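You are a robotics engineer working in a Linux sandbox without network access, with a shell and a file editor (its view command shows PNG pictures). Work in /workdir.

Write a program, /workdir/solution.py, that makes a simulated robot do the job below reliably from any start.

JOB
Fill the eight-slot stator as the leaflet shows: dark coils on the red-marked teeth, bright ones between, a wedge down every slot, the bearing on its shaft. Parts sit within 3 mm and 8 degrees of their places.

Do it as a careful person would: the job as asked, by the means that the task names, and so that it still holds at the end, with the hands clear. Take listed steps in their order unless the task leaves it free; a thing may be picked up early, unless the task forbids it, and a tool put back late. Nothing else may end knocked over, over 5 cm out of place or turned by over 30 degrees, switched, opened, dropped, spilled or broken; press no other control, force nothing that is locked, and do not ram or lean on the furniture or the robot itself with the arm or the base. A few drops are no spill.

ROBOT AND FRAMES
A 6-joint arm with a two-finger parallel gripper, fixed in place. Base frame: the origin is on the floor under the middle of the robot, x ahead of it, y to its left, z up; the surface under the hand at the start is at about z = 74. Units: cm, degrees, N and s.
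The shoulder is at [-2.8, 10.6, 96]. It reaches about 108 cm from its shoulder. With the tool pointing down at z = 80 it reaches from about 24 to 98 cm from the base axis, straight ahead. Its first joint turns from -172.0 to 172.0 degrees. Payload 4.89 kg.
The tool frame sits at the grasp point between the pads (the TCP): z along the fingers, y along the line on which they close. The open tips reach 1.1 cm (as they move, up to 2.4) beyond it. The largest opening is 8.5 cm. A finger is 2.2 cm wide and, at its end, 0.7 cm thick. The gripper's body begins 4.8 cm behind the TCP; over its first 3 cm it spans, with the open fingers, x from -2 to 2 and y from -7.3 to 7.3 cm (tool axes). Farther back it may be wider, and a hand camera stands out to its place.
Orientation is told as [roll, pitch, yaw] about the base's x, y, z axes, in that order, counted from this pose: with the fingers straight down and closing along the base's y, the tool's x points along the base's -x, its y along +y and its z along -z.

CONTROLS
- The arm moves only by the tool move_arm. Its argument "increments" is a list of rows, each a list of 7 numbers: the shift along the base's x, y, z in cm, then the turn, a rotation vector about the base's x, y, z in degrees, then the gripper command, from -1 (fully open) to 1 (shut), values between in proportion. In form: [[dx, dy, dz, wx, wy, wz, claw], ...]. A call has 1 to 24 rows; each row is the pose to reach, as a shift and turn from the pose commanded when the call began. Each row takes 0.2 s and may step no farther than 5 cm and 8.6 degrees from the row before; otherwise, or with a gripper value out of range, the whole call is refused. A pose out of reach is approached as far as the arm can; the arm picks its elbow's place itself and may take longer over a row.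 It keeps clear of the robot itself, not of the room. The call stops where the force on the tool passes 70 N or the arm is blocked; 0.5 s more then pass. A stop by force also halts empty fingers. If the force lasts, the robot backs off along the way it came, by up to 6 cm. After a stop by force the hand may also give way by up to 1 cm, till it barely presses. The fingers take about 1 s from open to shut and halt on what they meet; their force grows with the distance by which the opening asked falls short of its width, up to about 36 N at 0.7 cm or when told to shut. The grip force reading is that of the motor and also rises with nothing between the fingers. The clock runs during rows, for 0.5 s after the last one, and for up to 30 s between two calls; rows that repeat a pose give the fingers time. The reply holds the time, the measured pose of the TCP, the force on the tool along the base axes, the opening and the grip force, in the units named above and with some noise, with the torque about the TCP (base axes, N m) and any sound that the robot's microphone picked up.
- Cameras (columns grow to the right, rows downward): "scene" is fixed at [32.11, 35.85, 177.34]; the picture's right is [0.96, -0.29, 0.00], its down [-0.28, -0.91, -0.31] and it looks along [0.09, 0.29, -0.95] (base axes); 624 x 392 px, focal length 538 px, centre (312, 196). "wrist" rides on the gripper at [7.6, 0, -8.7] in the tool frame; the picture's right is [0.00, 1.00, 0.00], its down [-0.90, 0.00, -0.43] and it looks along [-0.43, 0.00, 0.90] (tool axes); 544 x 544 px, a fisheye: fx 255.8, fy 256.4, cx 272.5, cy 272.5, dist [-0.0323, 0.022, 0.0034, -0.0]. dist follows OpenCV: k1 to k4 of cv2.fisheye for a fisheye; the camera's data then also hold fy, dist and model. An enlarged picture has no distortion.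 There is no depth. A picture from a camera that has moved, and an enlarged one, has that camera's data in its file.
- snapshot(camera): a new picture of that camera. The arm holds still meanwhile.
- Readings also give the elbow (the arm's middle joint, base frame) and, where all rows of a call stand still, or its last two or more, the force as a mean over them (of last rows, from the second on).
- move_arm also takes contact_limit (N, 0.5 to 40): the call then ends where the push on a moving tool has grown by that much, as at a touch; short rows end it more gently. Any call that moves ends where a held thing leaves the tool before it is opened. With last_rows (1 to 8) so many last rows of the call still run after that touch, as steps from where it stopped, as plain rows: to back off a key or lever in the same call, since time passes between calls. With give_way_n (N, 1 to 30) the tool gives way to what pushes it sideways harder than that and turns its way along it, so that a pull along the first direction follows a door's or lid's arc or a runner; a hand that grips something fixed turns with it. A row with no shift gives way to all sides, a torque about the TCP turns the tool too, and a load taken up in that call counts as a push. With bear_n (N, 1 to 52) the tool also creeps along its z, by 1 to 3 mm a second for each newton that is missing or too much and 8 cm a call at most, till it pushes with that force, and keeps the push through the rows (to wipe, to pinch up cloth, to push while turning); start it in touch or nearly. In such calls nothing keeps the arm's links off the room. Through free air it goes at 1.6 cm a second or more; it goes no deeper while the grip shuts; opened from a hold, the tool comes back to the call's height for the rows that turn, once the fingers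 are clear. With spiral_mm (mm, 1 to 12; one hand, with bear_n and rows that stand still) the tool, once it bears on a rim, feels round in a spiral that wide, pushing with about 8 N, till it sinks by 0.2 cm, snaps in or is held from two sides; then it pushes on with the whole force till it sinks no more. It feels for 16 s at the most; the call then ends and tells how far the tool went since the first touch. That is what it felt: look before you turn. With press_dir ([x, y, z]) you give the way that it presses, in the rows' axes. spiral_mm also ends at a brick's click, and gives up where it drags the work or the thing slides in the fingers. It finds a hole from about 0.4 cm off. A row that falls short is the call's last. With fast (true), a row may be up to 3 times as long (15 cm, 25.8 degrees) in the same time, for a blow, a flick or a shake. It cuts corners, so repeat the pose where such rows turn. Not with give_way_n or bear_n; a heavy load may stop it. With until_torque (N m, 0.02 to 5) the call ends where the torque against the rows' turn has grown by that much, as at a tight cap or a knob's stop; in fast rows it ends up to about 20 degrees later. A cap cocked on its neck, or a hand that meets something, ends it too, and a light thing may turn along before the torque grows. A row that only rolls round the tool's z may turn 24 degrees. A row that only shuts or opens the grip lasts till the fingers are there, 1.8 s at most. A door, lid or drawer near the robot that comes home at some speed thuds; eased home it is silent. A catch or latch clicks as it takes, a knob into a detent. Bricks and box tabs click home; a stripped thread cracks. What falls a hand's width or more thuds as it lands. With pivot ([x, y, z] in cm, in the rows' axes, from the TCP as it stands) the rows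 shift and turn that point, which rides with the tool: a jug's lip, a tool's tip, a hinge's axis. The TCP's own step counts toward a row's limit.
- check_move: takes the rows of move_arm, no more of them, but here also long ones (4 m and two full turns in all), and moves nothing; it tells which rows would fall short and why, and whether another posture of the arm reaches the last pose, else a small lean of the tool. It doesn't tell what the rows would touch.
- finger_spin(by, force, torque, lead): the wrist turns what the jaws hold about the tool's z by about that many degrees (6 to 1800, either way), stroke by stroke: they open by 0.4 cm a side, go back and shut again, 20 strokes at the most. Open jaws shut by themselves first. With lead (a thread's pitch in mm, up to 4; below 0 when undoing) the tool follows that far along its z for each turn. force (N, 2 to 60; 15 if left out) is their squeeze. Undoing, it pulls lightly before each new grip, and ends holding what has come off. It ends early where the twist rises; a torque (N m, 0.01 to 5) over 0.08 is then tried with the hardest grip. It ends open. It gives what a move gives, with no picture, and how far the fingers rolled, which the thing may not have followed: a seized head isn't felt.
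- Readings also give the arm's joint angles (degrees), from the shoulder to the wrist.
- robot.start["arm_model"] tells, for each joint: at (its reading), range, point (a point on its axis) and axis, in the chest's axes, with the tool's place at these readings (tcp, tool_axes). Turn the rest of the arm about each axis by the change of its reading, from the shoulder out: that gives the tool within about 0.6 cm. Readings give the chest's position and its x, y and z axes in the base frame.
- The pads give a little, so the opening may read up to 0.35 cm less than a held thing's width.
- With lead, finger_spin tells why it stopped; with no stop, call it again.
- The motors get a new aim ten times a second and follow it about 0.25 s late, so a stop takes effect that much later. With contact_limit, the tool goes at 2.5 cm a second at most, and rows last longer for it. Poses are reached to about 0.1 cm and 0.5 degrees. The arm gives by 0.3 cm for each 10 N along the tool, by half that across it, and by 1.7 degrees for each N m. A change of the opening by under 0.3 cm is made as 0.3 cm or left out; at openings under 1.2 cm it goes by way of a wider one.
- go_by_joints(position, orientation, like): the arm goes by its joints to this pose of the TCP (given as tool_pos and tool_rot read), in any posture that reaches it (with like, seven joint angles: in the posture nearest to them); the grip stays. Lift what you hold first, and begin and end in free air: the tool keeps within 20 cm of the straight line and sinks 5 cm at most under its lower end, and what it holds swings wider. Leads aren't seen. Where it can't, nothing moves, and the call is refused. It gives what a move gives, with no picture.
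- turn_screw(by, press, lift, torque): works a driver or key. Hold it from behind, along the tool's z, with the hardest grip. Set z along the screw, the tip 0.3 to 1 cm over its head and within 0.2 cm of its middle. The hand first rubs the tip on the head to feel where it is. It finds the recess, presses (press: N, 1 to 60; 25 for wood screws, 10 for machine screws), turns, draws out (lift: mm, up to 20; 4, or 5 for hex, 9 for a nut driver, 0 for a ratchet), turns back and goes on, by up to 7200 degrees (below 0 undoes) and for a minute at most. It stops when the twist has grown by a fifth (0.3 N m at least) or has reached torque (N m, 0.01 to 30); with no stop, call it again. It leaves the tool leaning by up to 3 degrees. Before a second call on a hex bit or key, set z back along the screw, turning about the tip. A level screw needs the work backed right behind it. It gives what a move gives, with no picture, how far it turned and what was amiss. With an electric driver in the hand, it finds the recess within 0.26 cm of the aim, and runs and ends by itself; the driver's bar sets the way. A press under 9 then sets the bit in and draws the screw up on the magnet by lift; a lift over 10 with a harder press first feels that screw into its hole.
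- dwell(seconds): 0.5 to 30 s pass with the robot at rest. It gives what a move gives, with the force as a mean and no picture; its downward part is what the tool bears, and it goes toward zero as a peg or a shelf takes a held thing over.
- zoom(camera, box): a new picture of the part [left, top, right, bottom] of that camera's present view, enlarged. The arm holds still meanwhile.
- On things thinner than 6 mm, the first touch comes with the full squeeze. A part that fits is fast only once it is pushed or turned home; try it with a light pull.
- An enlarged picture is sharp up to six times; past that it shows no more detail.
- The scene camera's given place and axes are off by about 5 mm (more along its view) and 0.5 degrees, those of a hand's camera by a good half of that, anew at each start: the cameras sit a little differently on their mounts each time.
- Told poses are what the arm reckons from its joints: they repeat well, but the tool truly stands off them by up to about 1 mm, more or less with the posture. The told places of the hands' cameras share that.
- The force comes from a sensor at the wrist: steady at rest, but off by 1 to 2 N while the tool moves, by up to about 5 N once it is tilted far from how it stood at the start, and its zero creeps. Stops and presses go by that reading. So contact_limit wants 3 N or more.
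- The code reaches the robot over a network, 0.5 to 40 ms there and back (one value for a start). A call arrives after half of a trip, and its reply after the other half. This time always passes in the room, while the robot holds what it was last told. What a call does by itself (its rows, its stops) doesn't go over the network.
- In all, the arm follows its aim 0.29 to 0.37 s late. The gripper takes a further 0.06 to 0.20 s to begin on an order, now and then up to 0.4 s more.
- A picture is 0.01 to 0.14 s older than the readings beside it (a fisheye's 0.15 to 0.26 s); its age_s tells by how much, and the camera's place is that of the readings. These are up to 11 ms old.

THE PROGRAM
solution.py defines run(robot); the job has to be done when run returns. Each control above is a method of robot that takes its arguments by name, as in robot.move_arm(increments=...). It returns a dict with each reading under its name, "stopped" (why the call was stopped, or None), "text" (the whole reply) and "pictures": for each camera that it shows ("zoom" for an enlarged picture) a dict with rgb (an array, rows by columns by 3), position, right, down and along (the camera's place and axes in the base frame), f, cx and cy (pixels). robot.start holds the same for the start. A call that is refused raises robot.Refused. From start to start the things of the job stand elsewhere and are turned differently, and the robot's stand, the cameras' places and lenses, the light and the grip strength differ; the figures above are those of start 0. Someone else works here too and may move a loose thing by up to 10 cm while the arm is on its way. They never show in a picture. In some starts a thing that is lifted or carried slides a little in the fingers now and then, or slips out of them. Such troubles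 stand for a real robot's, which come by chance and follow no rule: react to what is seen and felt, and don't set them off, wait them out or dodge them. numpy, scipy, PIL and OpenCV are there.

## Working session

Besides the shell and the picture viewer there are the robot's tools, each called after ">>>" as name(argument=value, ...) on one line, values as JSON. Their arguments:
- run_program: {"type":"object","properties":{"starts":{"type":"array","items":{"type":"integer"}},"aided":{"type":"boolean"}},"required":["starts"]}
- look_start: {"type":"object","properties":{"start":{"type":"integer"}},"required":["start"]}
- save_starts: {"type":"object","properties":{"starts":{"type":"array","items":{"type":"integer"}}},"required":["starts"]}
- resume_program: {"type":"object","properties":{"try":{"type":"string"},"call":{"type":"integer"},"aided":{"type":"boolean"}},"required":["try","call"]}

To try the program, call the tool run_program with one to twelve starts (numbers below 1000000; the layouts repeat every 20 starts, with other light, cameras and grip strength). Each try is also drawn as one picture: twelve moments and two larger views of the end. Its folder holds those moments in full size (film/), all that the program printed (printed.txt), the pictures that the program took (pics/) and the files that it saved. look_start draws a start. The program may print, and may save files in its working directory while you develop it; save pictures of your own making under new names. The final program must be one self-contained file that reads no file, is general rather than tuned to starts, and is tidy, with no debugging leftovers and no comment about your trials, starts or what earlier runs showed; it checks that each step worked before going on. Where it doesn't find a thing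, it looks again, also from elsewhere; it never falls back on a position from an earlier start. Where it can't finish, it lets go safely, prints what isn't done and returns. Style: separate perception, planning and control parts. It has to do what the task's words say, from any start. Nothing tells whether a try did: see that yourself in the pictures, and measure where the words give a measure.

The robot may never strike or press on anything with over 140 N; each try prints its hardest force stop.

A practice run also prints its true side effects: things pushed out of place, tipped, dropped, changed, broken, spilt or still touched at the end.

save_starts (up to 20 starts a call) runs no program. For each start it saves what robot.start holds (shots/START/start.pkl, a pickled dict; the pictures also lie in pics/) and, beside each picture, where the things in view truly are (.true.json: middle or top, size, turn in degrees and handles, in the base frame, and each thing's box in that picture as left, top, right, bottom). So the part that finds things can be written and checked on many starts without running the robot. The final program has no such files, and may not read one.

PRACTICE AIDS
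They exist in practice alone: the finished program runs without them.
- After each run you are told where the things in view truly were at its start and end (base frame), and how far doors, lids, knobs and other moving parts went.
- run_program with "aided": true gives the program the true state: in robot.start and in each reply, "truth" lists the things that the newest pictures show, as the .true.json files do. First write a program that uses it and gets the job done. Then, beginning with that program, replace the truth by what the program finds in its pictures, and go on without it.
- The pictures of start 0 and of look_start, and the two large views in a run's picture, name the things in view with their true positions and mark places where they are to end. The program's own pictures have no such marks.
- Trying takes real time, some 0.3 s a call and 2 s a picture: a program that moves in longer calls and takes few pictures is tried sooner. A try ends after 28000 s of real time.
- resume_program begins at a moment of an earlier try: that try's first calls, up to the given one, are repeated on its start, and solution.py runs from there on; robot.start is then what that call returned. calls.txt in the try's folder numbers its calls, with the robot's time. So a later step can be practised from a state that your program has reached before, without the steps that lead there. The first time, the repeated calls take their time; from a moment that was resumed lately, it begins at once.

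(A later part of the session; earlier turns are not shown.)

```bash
        """Two views from high over a place, the one from the robot's side first."""
        views = []
        for ahead in (-4, 10):
            pose = frame(*centre[:2], self.room.table + 30, yaw=heading(self.bench[:, 0]))
            pose = pose @ frame(ahead)
            while self.room.clearance(pose, MAX_GAP) < 2.5:
                pose = shifted(pose, UP)
            self.travel(self.arm.drawn_in(pose))
            views.append(self.eyes.close(centre, radius))
        return views

    def survey(self):
        """Finds the leaflet, the trays and the parts that stand ready."""
        self.travel(self.arm.drawn_in(self.bench @ frame(6, 0, 36)))
        leaflet = find_leaflet(self.eyes.wide(), self.room.middle)
        if leaflet:
            self.room.add_leaflet(*leaflet)
        parts = []
        for side in (-26, 0, 26):
            centre = apply(self.bench, (2, side, TRAY_FLOOR))
            views = self.overhead(centre, 17)
            for kind in KINDS:
                parts += find_parts(views, kind, kind.rests[:1], centre, 24, 10, 0.68)
        parts = distinct(filter(self.room.may_hold, parts))
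        note('survey', leaflet=leaflet, parts=[(p.kind.name, p.pose, p.support) for p in parts])
        for kind in KINDS:
            self.room.parts += [p for p in parts if p.kind is kind][:len(self.open_seats(kind))]
        self.room.add_tray(self.known(DARK_COIL) + self.known(BRIGHT_COIL))
        self.room.add_tray(self.known(WEDGE))

    def lookouts(self, near):
        """Places to search, each with its size and two views of it; `near` comes first."""
        level = self.room.table + TRAY_FLOOR
        if near is not None:
            centre = np.r_[near[:2], level]
            yield centre, 13, self.overhead(centre, 13)
        for ahead, side in ((2, 0), (2, -26), (2, 26), (-18, -15), (-18, 15)):
            centre = apply(self.bench, (ahead, side, TRAY_FLOOR))
            yield centre, 17, self.overhead(centre, 17)
        for turn in (180, 90, -90, 0):
            outward = self.bench @ frame(yaw=turn)
            centre = apply(outward, (5, 0, TRAY_FLOOR))
            eyes = [apply(outward, (16, side, 24)) for side in (-5, 5)]
            yield centre, 7, self.look_from(eyes, heading(self.bench[:, 0]), centre, 9)

    def look_from(self, eyes, yaw, point, radius):
        views = []
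        for eye in eyes:
            self.travel(self.planner.vantage(eye, yaw, self.hand.opening))
            views.append(self.eyes.close(point, radius))
        return views

    def is_new(self, part):
        seated = [seat for seat in self.seats if seat.name in self.filled]
        return self.room.may_hold(part) and apart(part, self.room.parts, 1.5) and apart(
            part, seated, 1.2)

    def search(self, kind, near=None):
        """Looks, however they lie, for the parts of a kind that are still needed."""
        def enough():
            return len(self.known(kind)) >= len(self.open_seats(kind))

        tried = []
        self.hand.opening = MAX_GAP
        for centre, radius, views in self.lookouts(near):
            hints = find_parts(views, kind, kind.rests, centre, 1.3 * radius, 10, 0.35)
            if level_distance(centre, self.room.middle) < radius:
                top = self.room.middle + (STATOR_HEIGHT + 0.6) * UP
                hints += find_parts(views, kind, kind.rests, top, 8, 10, 0.35)
            hints = [h for h in distinct(hints) if self.is_new(h) and apart(h, tried)]
            note('search', hints=[(h.pose, h.support) for h in hints])
            for hint in hints[:3]:
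                tried.append(hint)
                part = self.examine(hint)
                if part:
                    self.room.parts.append(part)
                if enough():
                    return

    def examine(self, hint, yaw=None):
        """The part's exact pose from two close views, or None if it is not there."""
        point = place(hint.pose)
        yaw = heading(self.bench[:, 0]) if yaw is None else yaw
        over = frame(*point, yaw=yaw)
        if level_distance(point, self.room.middle) < 11 and point[2] < self.room.table + 7:
            over = frame(*point, yaw=heading(self.room.middle - point))
        aside = min((apply(over, (-6, side, 19)) for side in (-7, 7)),
                    key=lambda eye: level_distance(eye, self.arm.base))
        views = self.look_from([aside, apply(over, (-7.6, 0, 16.5))], yaw, point, 4.5)
        part = measure_part(views[::-1], hint)
        note('examine', kind=hint.kind.name, was=hint.pose, found=[(part.pose, part.support)] if part else [])
        return part if part and part.support > 0.55 and self.is_new(part) else None

    # ---------------------------------------------------------------- one kind of part

    def fill(self, kind):
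        def trouble(part):
            on_stator = foot_of(part)[2] > self.room.table + 6
            return (not on_stator, not apart(part, put_off), part.pose[2, 2] > 0.95,
                    level_distance(place(part.pose), self.arm.base))

        put_off = []
        for _ in range(2 * len(self.open_seats(kind)) + 8):
            if not self.open_seats(kind):
                return
            if not self.known(kind):
                self.search(kind)
            if not self.known(kind):
                raise GiveUp(f'no further {kind.name} was found')
            part = min(self.known(kind), key=trouble)
            self.room.parts = [other for other in self.room.parts if other is not part]
            if not self.advance(part):
                put_off.append(part)
        if self.open_seats(kind):
            raise GiveUp(f'a {kind.name} would not go to its place')

    def advance(self, hint):
        """Brings one part a step on; False if it stays where it was."""
        kind, seats = hint.kind, self.open_seats(hint.kind)
        plan = self.planner.to_seats(hint, seats)
        self.hand.opening = plan.grip.width + SPARE if plan else 5.0
        part = self.examine(hint, heading(plan.grip.pose[:, 1]) - 90 if plan else None)
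        if part is None:
            note('gone')
            self.search(kind, place(hint.pose))
            return True
        plan = self.planner.next_move(part, seats)
        note('plan', part=part.pose, plan=plan and (plan.grip.pose, plan.grip.axis, plan.hold, plan.seat.name, plan.goal))
        try:
            if plan is None or not self.pick(part, plan):
                self.room.parts.append(part)
                return False
            self.room.touched = []
            if plan.seat.name is None:
                self.put_down(plan)
            elif not self.install(plan):
                self.put_down(plan._replace(seat=table_seat(kind, part.pose), goal=part.pose))
                return False
        except Slipped:
            note('lost')
            self.recover(plan)
        return True

    def recover(self, plan):
        """Finds a part again that has slipped out of the fingers."""
        where, seat = place(self.hand.pose), plan.seat
        self.hand.shift(4 * UP, step=1.5)
        if seat.name and level_distance(where, place(seat.pose)) < 4.5:
            out = self.inspect(seat)
            if out is not None and self.finish(seat, out):
                return
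        self.search(seat.kind, where)

    # ---------------------------------------------------------------- handling

    def pick(self, part, plan):
        hand, grasp, width = self.hand, plan.grip.pose, plan.grip.width
        ready, above = approach_to(grasp)
        hand.opening = gap = width + SPARE
        self.travel(ready)
        left = hand.feel(above, 0.5) + 1.5
        if left < 1.6 and half_height(part.kind, part.pose) < 0.3:
            # A flat wedge is gripped with the tips level with what it lies on.
            left = hand.feel(shifted(grasp, -0.6 * UP), 0.08) - 0.6
            hand.shift((tip_length(width) - tip_length(gap)) * grasp[2, 2] * UP)
        elif left < 1.6:
            left = hand.feel(grasp, 0.25)
        if left > 0.35:
            self.room.add_touch(hand.pose, gap)
        elif not hand.grip(width):
            hand.open(gap)
        note('grip', ok=hand.held_width is not None, left=left)
        if hand.aim[2, 3] < above[2, 3]:
            hand.move(above, step=hand.SLOW)
        hand.move(ready, step=2.0)
        return hand.held_width is not None

    def carry(self, plan, hold):
        """Brings the part up to its seat and tells how it then sits in the fingers."""
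        kind = plan.seat.kind
        corners = apply(hold, kind.half * list(itertools.product((-1, 1), repeat=3)))
        self.travel(shifted(plan.goal, plan.seat.wait) @ inverse(hold), corners)
        view = self.eyes.close(place(self.hand.pose @ hold), 3.7)
        found = measure_hold(view, kind, hold)
        note('held', kind=kind.name, hold=hold, found=found, s=0.0)
        return found

    def put_down(self, plan):
        hand = self.hand
        pose = plan.goal @ inverse(self.carry(plan, plan.hold))
        hand.move(shifted(pose, 1.8 * UP), step=1.0)
        left = hand.feel(shifted(pose, -0.6 * UP), 0.12)
        note('down', left=left)
        hand.open(plan.grip.width + SPARE)
        hand.move(*approach_to(hand.aim)[::-1], step=1.0)
        self.room.parts.append(Part(plan.seat.kind, plan.goal, 1.0))

    def install(self, plan):
        """Leads the held part into its seat, feeling for the opening; False if it stays held."""
        hand, seat, hold = self.hand, plan.seat, plan.hold
        for offset in entry_offsets(seat):
            hold = self.carry(plan, hold)
            home = shifted(plan.goal, offset) @ inverse(hold)
            depth, enough = entry_depth(seat, home, plan.grip.width)
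            before = shifted(home, (seat.mouth + 0.8) * seat.way)
            hand.move(before, step=1.2)
            hand.move(shifted(home, (seat.mouth + 0.2) * seat.way))
            hand.press(shifted(home, depth * seat.way), 6.0)
            out = (place(hand.pose) - place(home)) @ seat.way
            note('enter', out=out, ok=bool(out < enough))
            if out < enough:
                hand.open(plan.grip.width + (0.4 if seat.way[2] == 0 else SPARE))
                if not self.finish(seat, out, at_hand=True):
                    self.search(seat.kind, place(seat.pose))
                return True
            hand.move(shifted(hand.aim, (seat.mouth + 0.8 - out) * seat.way), step=hand.SLOW)
        return False

    def finish(self, seat, out, at_hand=False):
        """Pushes the part on a seat home until a picture shows it there; False if it is gone."""
        for force in (6.0, 12.0, 18.0):
            if at_hand or out > self.HOME_TOLERANCE:
                self.push_home(seat, out, force, at_hand)
                out, at_hand = self.inspect(seat), False
            if out is None:
                return False
            if out <= self.HOME_TOLERANCE:
                self.filled.add(seat.name)
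                return True
        raise GiveUp(f'the {seat.kind.name} on {seat.name} does not go home')

    def push_home(self, seat, out, force, at_hand):
        """Presses a wedge down with the shut finger tips; grips a coil or the bearing anew."""
        hand, width = self.hand, 2 * seat.kind.half[1]
        home = self.planner.pushing_pose(seat, hand.aim)
        start = shifted(home, max(out, 0.0) * seat.way)
        if seat.kind is WEDGE:
            if at_hand:
                hand.shift(2.0 * UP, step=1.0)
            hand.opening = 0.0
            self.go_near(shifted(start, 1.1 * UP), at_hand)
            hand.move(shifted(start, 0.2 * UP))
            hand.press(shifted(home, -0.5 * UP), force)
        elif not (at_hand and out < 0.2):
            hand.opening = width + 0.4
            if not at_hand:
                self.travel(shifted(start, 5 * UP))
            hand.feel(start, 0.3)
            if hand.grip(width):
                hand.press(shifted(home, -0.5 * seat.way), force)
            hand.open(width + 0.4)
        hand.move(shifted(hand.aim, 1.0 * seat.way), shifted(hand.aim, seat.way + 4 * UP), step=1.0)

    def go_near(self, pose, at_hand):
        if at_hand and separation(self.hand.aim, pose)[1] < 20:
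            self.hand.move(pose, rest=3)
        else:
            self.hand.shift(3 * UP)
            self.travel(shifted(pose, 3 * UP))
            self.hand.move(pose)

    def inspect(self, seat):
        """How far the part on a seat stands out, or None if two views show none there."""
        self.hand.opening = 6.0
        yaw = heading(self.hand.aim[:, 1]) - 90
        behind = -frame(yaw=yaw)[:3, 0]
        outward = seat.outward if seat.outward.any() else behind
        for aside in (6 * outward + 2 * behind, 2 * outward + 5 * np.cross(UP, outward)):
            point = place(seat.pose)
            view, = self.look_from([point + aside + 19 * UP], yaw, point + 0.7 * seat.way, 4.5)
            out = measure_seating(view, seat)
            if out is not None:
                return out
        return None

    def review(self, *kinds):
        """Checks in one picture that the parts still sit home, and mends what does not."""
        centre = self.room.middle + STATOR_HEIGHT * UP
        self.hand.opening = MAX_GAP
        view, = self.look_from([centre + 21 * UP], heading(self.bench[:, 0]), centre, 7.5)
        for seat in self.seats:
            if seat.kind.name in [kind.name for kind in kinds] and seat.name in self.filled:
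                out = measure_seating(view, seat)
                if out is None or out > self.HOME_TOLERANCE:
                    self.filled.discard(seat.name)
                    out = self.inspect(seat)
                    if out is not None:
                        self.finish(seat, out)
        for kind in kinds:
            self.fill(kind)

    def withdraw(self):
        """Lets go of what is held, at a touch, and takes the hand away from the work."""
        hand = self.hand
        try:
            if hand.held_width:
                hand.feel(shifted(hand.aim, (self.room.table - hand.aim[2, 3]) * UP), 0.3)
                hand.open(hand.held_width + SPARE)
        except Slipped:
            pass
        hand.shift(5 * UP, step=1.5)
        if self.bench is not None:
            hand.opening = MAX_GAP
            self.travel(self.arm.drawn_in(self.bench @ frame(-12, 0, 34)))


def run(robot):
    job = Job(robot)
    try:
        job.do()
    except (GiveUp, Slipped, robot.Refused) as reason:
        print(f'Stopped: {reason or "a part slipped"}')
    try:
        job.withdraw()
    except (GiveUp, robot.Refused) as reason:
        print(f'The hand could not withdraw: {reason}')
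    missing = [f'{seat.kind.name} on {seat.name}' for seat in job.open_seats(*KINDS)]
    if missing or not job.seats:
        print('Not done:', ', '.join(missing) or 'the whole job')
    else:
        print('The stator is filled.')
EOF
python3 - <<'EOF'
p='/workdir/src/e_planning.py'; s=open(p).read()
s=s.replace('''class Planner:''','''def entry_offsets(seat):
    """Where to try a part, one after the other, when it does not find its opening."""
    across = np.cross(UP, seat.outward)
    if seat.kind is BEARING:
        return [0 * UP, 0 * UP] + [0.15 * frame(yaw=yaw)[:3, 0] for yaw in range(0, 360, 60)]
    if seat.kind is WEDGE:
        return ([size * seat.outward for size in (0, 0.08, -0.08, 0.16, -0.16)]
                + [size * across for size in (0.3, -0.3)])
    return ([size * UP for size in (0, 0.12, -0.12, 0.25, -0.25)]
            + [size * across for size in (0.12, -0.12)])


def entry_depth(seat, home, width):
    """How far short of home the fingers can lead a part, and how far is enough to let go."""
    if seat.kind is BEARING:
        return -0.5, 3.0
    tips = apply(home, tip_corners(width)) - place(seat.pose)
    if seat.kind is WEDGE:
        return np.clip(1.7 - tips[:, 2].min(), 0.3, 1.2), 1.65
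    return np.clip(-(tips @ seat.way).min(), 1.1, 1.6), 1.85


class Planner:''')
s=s.replace('''    def table_seats(self''','''    def pushing_pose(self, seat, near):
        """The upright hand's pose, turned like `near`, when it has pushed a part home."""
        width = 2 * seat.kind.half[1]
        if seat.kind is WEDGE:
            point, depth, width = place(seat.pose) + WEDGE_HALF[2] * UP, 0.0, 0.0
        elif seat.kind is BEARING:
            point, depth = place(seat.pose), 0.4
        else:
            point, depth = place(seat.pose) + 1.05 * seat.way + 0.8 * UP, 1.2
        poses = [hand_around(point, (seat.pose @ alike)[:3, 1], 0, depth, width)
                 for alike in seat.kind.alike]
        return min(poses, key=lambda pose: (separation(near, pose)[1] > 45
                                            and not self.arm.reaches(pose),
                                            separation(near, pose)[1]))

    def table_seats(self''')
open(p,'w').write(s)
p='/workdir/rep.py'; s=open(p).read()
s=s.replace("""        elif t=='verify': line+=f" |v {f3(e['off'])} s{e['s']:.2f}\"""","""        elif t=='seating': line+=f" |v {f3(e['off'],(0,1,2,5))} s{e['s']:.2f}"
        elif t=='holdfit': line+=f" |k{e['kept'].support:.2f} m{e['moved'].support:.2f}"
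        elif t=='plan': line+=' |NOPLAN' if not e['plan'] else f" |{e['plan'][3]} ax{e['plan'][1]} l{tilt(e['plan'][0]):.0f}"
        elif t=='press': line+=f" |P{e['against']:.0f}/{e['aside']:.2f}/{e['left']:.2f}"
        elif t=='search': line+='\\n search '+str(e['pics'])+' '.join(f"[{f3(inverse(S)@p,(0,1,2))} {s:.2f}]" for p,s in e['hints'][:4])""")
s=s.replace(""" s{e['s']:.2f} t{tr""",""" t{tr""")
open(p,'w').write(s)
EOF
cat > build.sh <<'EOF'
cd /workdir; (cat src/[a-g]_*.py; echo; echo 'def note(*a,**k): pass') > core.py; cat src/[a-z]_*.py > solution.py
EOF
sh build.sh; cat > t7.py <<'EOF'
from lg import *
from kit import kit,start
import time
for s in range(20):
    st=start(s); S,K,yaw=kit(s); stator=frame(*S,yaw=yaw); room=Room(stator); arm=Arm(st)
    lf=find_leaflet(View.of(st['pictures']['scene']),room.middle)
    if lf: room.add_leaflet(*lf)
    pl=Planner(arm,room,np.array([-7.6,0,8.6])); seats=seats_of(stator); t=time.time(); out=[]
    for (u,v,k) in ((5.5,31,DARK_COIL),(5.5,-31,WEDGE),(-2,-9.5,BEARING),(9,-2,BEARING),(15,-12.5,BEARING)):
        part=Part(k,stator@frame(u,v,{'wedge':-6.5,'bearing':-8.75}.get(k.name,-5.9),yaw=90*(k is WEDGE)),1)
        p=pl.next_move(part,[x for x in seats if x.kind is k][2:3] or seats[-1:])
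        out.append(p and (p.seat.name and p.seat.name[:2],round(tilt(p.grip.pose))))
    print(s,st['tool_rot'],lf and (pv(inverse(stator)@lf[0])[[0,1,5]].round(0).tolist(),round(lf[1])),out,round(time.time()-t,1))
EOF
python3 t7.py
```

```text
0 [0.0, 0.0, 0.0] ([7.0, 1.0, -3.0], 25) [('to', 8), ('sl', 0), ('th', 8), None, None] 2.1
1 [-0.1, 0.1, 0.1] ([22.0, -7.0, 1.0], 23) [('to', 8), ('sl', 0), ('th', 8), ('th', 8), ('th', 0)] 1.1
2 [0.0, 0.0, 0.0] ([20.0, -0.0, 1.0], 25) [('to', 16), ('sl', 0), ('th', 8), ('th', 8), ('th', 0)] 1.1
3 [-0.2, 0.1, 0.3] ([21.0, -5.0, -3.0], 25) [('to', 8), ('sl', 0), ('th', 8), ('th', 8), ('th', 0)] 0.9
4 [0.0, 0.0, 0.0] ([21.0, -1.0, 3.0], 25) [('to', 8), ('sl', 0), ('th', 8), ('th', 8), ('th', 0)] 0.9
5 [0.0, 0.0, 0.1] ([21.0, -6.0, -4.0], 26) [('to', 8), ('sl', 0), ('th', 8), ('th', 8), ('th', 0)] 1.0
6 [0.0, 0.0, 0.0] ([18.0, -10.0, -6.0], 27) [('to', 8), ('sl', 0), ('th', 8), ('th', 8), ('th', 0)] 1.0
7 [0.0, 0.0, 0.0] ([21.0, 2.0, 1.0], 25) [('to', 8), ('sl', 0), ('th', 8), ('th', 8), ('th', 0)] 1.1
8 [0.0, 0.0, 0.1] ([8.0, -5.0, 5.0], 24) [('to', 8), ('sl', 0), ('th', 8), None, None] 2.0
9 [0.1, -0.1, 0.0] ([20.0, -5.0, 6.0], 26) [('to', 8), ('sl', 0), ('th', 8), ('th', 8), ('th', 0)] 1.2
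10 [0.0, 0.0, 0.0] ([20.0, -5.0, 1.0], 24) [('to', 8), ('sl', 0), ('th', 8), ('th', 8), ('th', 0)] 1.1
11 [0.0, -0.1, 0.0] ([20.0, 9.0, 4.0], 26) [('to', 8), ('sl', 0), ('th', 8), ('th', 8), ('th', 0)] 0.8
12 [0.0, 0.0, 0.0] ([20.0, -9.0, 4.0], 26) [('to', 8), ('sl', 0), ('th', 8), ('th', 8), ('th', 0)] 0.6
13 [0.1, 0.0, 0.0] ([20.0, -1.0, 3.0], 24) [('to', 24), ('sl', 0), ('th', 8), ('th', 8), ('th', 0)] 0.5
14 [0.0, 0.0, 0.0] ([21.0, 6.0, -1.0], 24) [('to', 8), ('sl', 0), ('th', 8), ('th', 8), ('th', 0)] 1.1
15 [0.1, 0.0, 0.0] ([21.0, -3.0, 1.0], 25) [('to', 8), ('sl', 0), ('th', 8), ('th', 8), ('th', 0)] 1.1
16 [0.0, 0.0, 0.0] ([19.0, 9.0, 6.0], 27) [('to', 8), ('sl', 0), ('th', 8), ('th', 8), ('th', 0)] 0.6
17 [0.0, 0.0, 0.0] ([20.0, 1.0, 3.0], 25) [('to', 8), ('sl', 0), ('th', 8), ('th', 8), ('th', 0)] 0.6
18 [0.0, 0.0, 0.0] ([20.0, 2.0, 1.0], 25) [('to', 8), ('sl', 0), ('th', 8), ('th', 8), ('th', 0)] 0.7
19 [0.0, 0.0, 0.0] ([21.0, -4.0, 3.0], 24) [('to', 8), ('sl', 0), ('th', 8), ('th', 8), ('th', 0)] 0.5
```

```bash
cd /workdir; ls; wc -l src/*; cat build.sh; cat src/a_head.py src/b_shapes.py
```

```text
an1.py
an2.py
an3.py
an4.py
bak
build.sh
core.py
dbg.py
devlib.py
geo.py
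kit.py
lg.py
main.py
mont.py
pics
rep.py
runs
shots
solution.py
src
start0
survey.py
t1.py
t2.py
t3.py
t4.py
t5.py
t6.py
t7.py
x_stator.npy
  127 src/a_head.py
  171 src/b_shapes.py
  217 src/c_vision.py
  248 src/d_finding.py
  405 src/e_planning.py
  100 src/f_control.py
  421 src/g_job.py
   32 src/z_dev.py
 1721 total
cd /workdir; (cat src/[a-g]_*.py; echo; echo 'def note(*a,**k): pass') > core.py; cat src/[a-z]_*.py > solution.py
"""Fills the eight-slot stator: dark coils, bright coils, wedges, then the bearing.

Lengths are in cm, angles in degrees, forces in N. Poses are 4x4 matrices in the base frame.
The hand's frame has its origin at the TCP, y along the closing line and z from the finger
tips towards the wrist; the hand camera stands on its -x side.
"""
import functools
import itertools
from collections import namedtuple

import cv2
import numpy as np
from scipy.ndimage import map_coordinates
from scipy.optimize import least_squares
from scipy.spatial.transform import Rotation

# ======================================================================================
# Dimensions of the kit and of the hand
# ======================================================================================

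TABLE_Z = 74.0
STATOR_HEIGHT = 9.3         # top of the teeth over the table
TRAY_FLOOR = 1.2            # foot of a part in its tray over the table
TRAY_TOP = 2.2
LEAFLET_HEIGHT = 28.0
LEAFLET_LEAN = 13.0

HUB_RADIUS = 3.4
LINER_END = 5.24
LINER_HALF_WIDTH = 0.82
TOOTH_TIP = 6.28
TOOTH_HEIGHT = 2.1
GROOVE_RADIUS = 5.43
SHAFT_TOP = 5.2
SHAFT_SHOULDER = 1.2

COIL_HALF = np.array([0.79, 1.315, 2.08])   # along the window's axis, across it, upright
COIL_WINDOW = np.array([0.878, 1.165])
WEDGE_HALF = np.array([1.9, 0.145, 1.6])    # width, thickness, height
WEDGE_HEAD = 1.1
WEDGE_BODY_HALF_WIDTH = 1.69
WEDGE_CHAMFER = 0.3
BEARING_HALF = np.array([1.75, 1.75, 0.55])

MAX_GAP = 8.5
PAD_HALF_WIDTH = 1.1

UP = np.array([0.0, 0.0, 1.0])


# ======================================================================================
# Geometry
# ======================================================================================

def frame(x=0.0, y=0.0, z=0.0, roll=0.0, pitch=0.0, yaw=0.0):
    pose = np.eye(4)
    pose[:3, :3] = Rotation.from_euler('xyz', [roll, pitch, yaw], degrees=True).as_matrix()
    pose[:3, 3] = x, y, z
    return pose


def twist(step):
    """The pose for a shift and a rotation vector."""
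    pose = np.eye(4)
    pose[:3, :3] = Rotation.from_rotvec(step[3:], degrees=True).as_matrix()
    pose[:3, 3] = step[:3]
    return pose


def untwist(pose):
    return np.r_[pose[:3, 3], Rotation.from_matrix(pose[:3, :3]).as_rotvec(degrees=True)]


def inverse(pose):
    return np.linalg.inv(pose)


def apply(pose, points):
    return np.asarray(points, float) @ pose[:3, :3].T + pose[:3, 3]


def place(pose):
    return pose[:3, 3]


def shifted(pose, by):
    """The pose moved along the base's axes."""
    return frame(*by) @ pose


def blend(start, end, share):
    """The pose that share of the straight, shortest way from one pose to another."""
    return start @ twist(share * untwist(inverse(start) @ end))


def separation(a, b):
    """The distance and the angle between two poses."""
    step = untwist(inverse(a) @ b)
    return np.linalg.norm(step[:3]), np.linalg.norm(step[3:])


def between(start, end, step, turn):
    """Poses on the straight way to `end`, at most `step` cm and `turn` degrees apart."""
    distance, angle = separation(start, end)
    count = max(1, int(np.ceil(max(distance / step, angle / turn))))
    return [blend(start, end, (k + 1) / count) for k in range(count)]


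def heading(vector):
    return np.degrees(np.arctan2(vector[1], vector[0]))


def wrap(angle):
    return (angle + 180.0) % 360.0 - 180.0


def unit(vectors):
    return vectors / (np.linalg.norm(vectors, axis=-1, keepdims=True) + 1e-12)


def tilt(pose):
    return np.degrees(np.arccos(np.clip(pose[2, 2], -1, 1)))


def level_distance(a, b):
    return np.linalg.norm((np.asarray(a) - b)[..., :2], axis=-1)


# ======================================================================================
# Perception: what the things look like
# ======================================================================================

# Each edge is looked for in a mix of log R, G and B that is higher on its inner side.
COPPER, WHITE, RED, RED_TAPE, BAMBOO, SEAL, CREASE = range(7)
CHANNELS = np.array([[0.7, 0.0, -0.7], [0.0, 0.0, 0.7], [0.8, -0.8, 0.0], [1.2, -0.4, 0.0],
                     [-0.4, 1.8, -0.4], [-0.33, -0.33, -0.33], [0.7, 0.7, 0.7]], np.float32)

Edges = namedtuple('Edges', 'point tangent outward channel')


def select(edges, keep):
    return Edges(*(field[keep] for field in edges))


def join(parts):
    return Edges(*(np.concatenate(fields) for fields in zip(*parts)))


def along_outline(corners, spacing):
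    """Evenly spaced points and tangents on a closed polygon."""
    sides = np.roll(corners, -1, axis=0) - corners
    lengths = np.linalg.norm(sides, axis=1)
    ends = np.cumsum(lengths)
    at = np.arange(spacing / 2, ends[-1], spacing)
    side = np.searchsorted(ends, at)
    share = 1 - (ends[side] - at) / lengths[side]
    return corners[side] + share[:, None] * sides[side], unit(sides[side])


class Shape:
    """A thing's edges: the outlines of its convex solids and the marks on its faces."""

    def __init__(self, spacing, inset=0.0):
        self.spacing, self.inset = spacing, inset
        self.solids = []
        self.marks = []
        self.facing = np.zeros((0, 4))

    def add_solid(self, points, channel):
        self.solids.append((np.array(points, float), channel))

    def add_mark(self, points, tangents, outward, channel, normal, min_facing=0.25):
        """A mark shows where the cosine between its normal and the sight line is enough."""
        count = len(points)
        tangents, outward = (np.broadcast_to(v, (count, 3)) for v in (tangents, outward))
        self.marks.append(Edges(points, tangents, outward, np.full(count, channel)))
        self.facing = np.vstack([self.facing, np.tile([*normal, min_facing], (count, 1))])

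    def add_line(self, start, end, outward, channel, normal, count=None, min_facing=0.25):
        start, end = np.array(start, float), np.array(end, float)
        count = count or max(2, round(np.linalg.norm(end - start) / self.spacing))
        points = start + np.outer((np.arange(count) + 0.5) / count, end - start)
        self.add_mark(points, unit(end - start), outward, channel, normal, min_facing)

    def add_circle(self, centre, radius, channel, inner_side=1, normal=UP):
        turn = np.linspace(0, 2 * np.pi, max(12, round(6.3 * radius / self.spacing)), False)
        radial = np.c_[np.cos(turn), np.sin(turn), 0 * turn]
        self.add_mark(centre + radius * radial, np.cross(UP, radial), inner_side * radial,
                      channel, normal)

    def add_patch(self, pose, x0, x1, half_width, channel):
        """A rectangle that faces up."""
        def line(a, b, outward):
            a, b = np.array(a), np.array(b)
            ends = apply(pose, [a + 0.1 * (b - a), b - 0.1 * (b - a)])
            self.add_line(*ends, pose[:3, :3] @ outward, channel, UP)
        for x, side in ((x0, -1), (x1, 1)):
            line((x, -half_width, 0), (x, half_width, 0), (side, 0, 0))
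            line((x0, side * half_width, 0), (x1, side * half_width, 0), (0, side, 0))

    def edges(self, eye):
        """The edges that show from a point given in the thing's frame."""
        found = []
        if self.marks:
            marks = join(self.marks)
            facing = (unit(eye - marks.point) * self.facing[:, :3]).sum(1)
            found.append(select(marks, facing > self.facing[:, 3]))
        sight = -unit(eye)
        right = unit(np.cross(sight, [0.31, 0.57, 0.76]))
        axes = np.array([right, np.cross(sight, right), sight])

        def flatten(points):
            seen = (points - eye) @ axes.T
            return (100 * seen[:, :2] / seen[:, 2:]).astype(np.float32)

        hulls = [solid[cv2.convexHull(flatten(solid), returnPoints=False).ravel()]
                 for solid, _ in self.solids]
        for hull, (solid, channel) in zip(hulls, self.solids):
            points, tangents = along_outline(hull, self.spacing)
            outward = unit(np.cross(tangents, points - eye))
            outward *= np.sign((outward * (points - solid.mean(0))).sum(1))[:, None]
            keep = np.ones(len(points), bool)
            for other in (flatten(h) for h in hulls if h is not hull):
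                keep &= [cv2.pointPolygonTest(other, tuple(p.tolist()), False) < 0
                         for p in flatten(points + 0.03 * outward)]
            found.append(select(Edges(points, tangents, outward,
                                      np.full(len(points), channel)), keep))
        return join(found)


def mirrored(points):
    """The points with all their mirror images in x and y."""
    return [np.multiply(p, (sx, sy, 1)) for p in points for sx in (-1, 1) for sy in (-1, 1)]


def stator_shape(liners=True, red_marks=True):
    """Origin on the axis, level with the top of the teeth; x along a red-marked tooth."""
    shape = Shape(0.3)
    for tooth in range(8):
        pose = frame(yaw=45 * tooth)
        if liners:
            shape.add_patch(pose, HUB_RADIUS, LINER_END, LINER_HALF_WIDTH, WHITE)
        if red_marks and tooth % 2 == 0:
            shape.add_patch(pose, 5.902, 6.215, 0.606, RED)
            shape.add_circle(apply(pose, (2.744, 0, 0)), 0.476, RED)
    return shape


def coil_shape(tape):
    """Origin in the middle of the window, x along the window's axis."""
    shape = Shape(0.15, inset=0.2)
    half, corner, fillet = COIL_HALF, 0.68, 0.22
    quarter = np.radians(np.linspace(0, 90, 7))
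    body = []
    for a, b, side in itertools.product(quarter, quarter, (-1, 1)):
        radius = corner - fillet + fillet * np.cos(b)
        body.append((half[0] - fillet + fillet * np.sin(b), half[1] - corner + radius * np.cos(a),
                     side * (half[2] - corner + radius * np.sin(a))))
    shape.add_solid(mirrored(body), COPPER)
    face, top = half[0] + 0.025, half[2] + 0.02
    wide, high = COIL_WINDOW
    for end, side in itertools.product((-1, 1), repeat=2):
        shape.add_line((-0.45, 0.2 * side, top * end), (0.45, 0.2 * side, top * end),
                       (0, side, 0), tape, (0, 0, end))
        shape.add_line((face * side, -0.16, 2.065 * end), (face * side, 0.16, 2.065 * end),
                       (side, 0, 0), tape, (0.6 * -side, 0, 0.8 * end), 5, 0.75)
        shape.add_line((face * side, -0.16, high * end), (face * side, 0.16, high * end),
                       (0, 0, -end), tape, (side, 0, 0), 5)
        for edge in (-1, 1):
            ends = [(face * side, 0.235 * edge, z * end) for z in (1.3, 1.75)]
            shape.add_line(*ends, (0, edge, 0), tape, (side, 0, 0))
        shape.add_line((0.5 * side, wide * end, -1.0), (0.5 * side, wide * end, 1.0),
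                       (0, -end, 0), COPPER, (side, 0, 0), min_facing=0.9)
    return shape


def wedge_shape():
    """Origin in the middle of the wedge, y across its thickness, the broad head up."""
    shape = Shape(0.1, inset=0.14)
    width, thick, top = WEDGE_HALF
    body, shoulder = WEDGE_BODY_HALF_WIDTH, top - WEDGE_HEAD
    shape.add_solid(mirrored([(width, thick, top), (width, thick, shoulder)]), BAMBOO)
    shape.add_solid(mirrored([(body, thick, shoulder), (body, thick, WEDGE_CHAMFER - top),
                              (body - WEDGE_CHAMFER, thick, -top)]), BAMBOO)
    for side in (-1, 1):
        shape.add_line((width * side, -0.09, top), (width * side, 0.09, top), (side, 0, 0),
                       CREASE, (side, 0, 0), 3)
    return shape


def bearing_shape():
    """Origin in the middle of the bearing; its mark is the dark seal between the steel rings."""
    shape = Shape(0.2, inset=0.2)
    top = BEARING_HALF[2] * UP
    shape.add_circle(top, 1.46, SEAL)
    shape.add_circle(top, 1.06, SEAL, inner_side=-1)
    return shape
```

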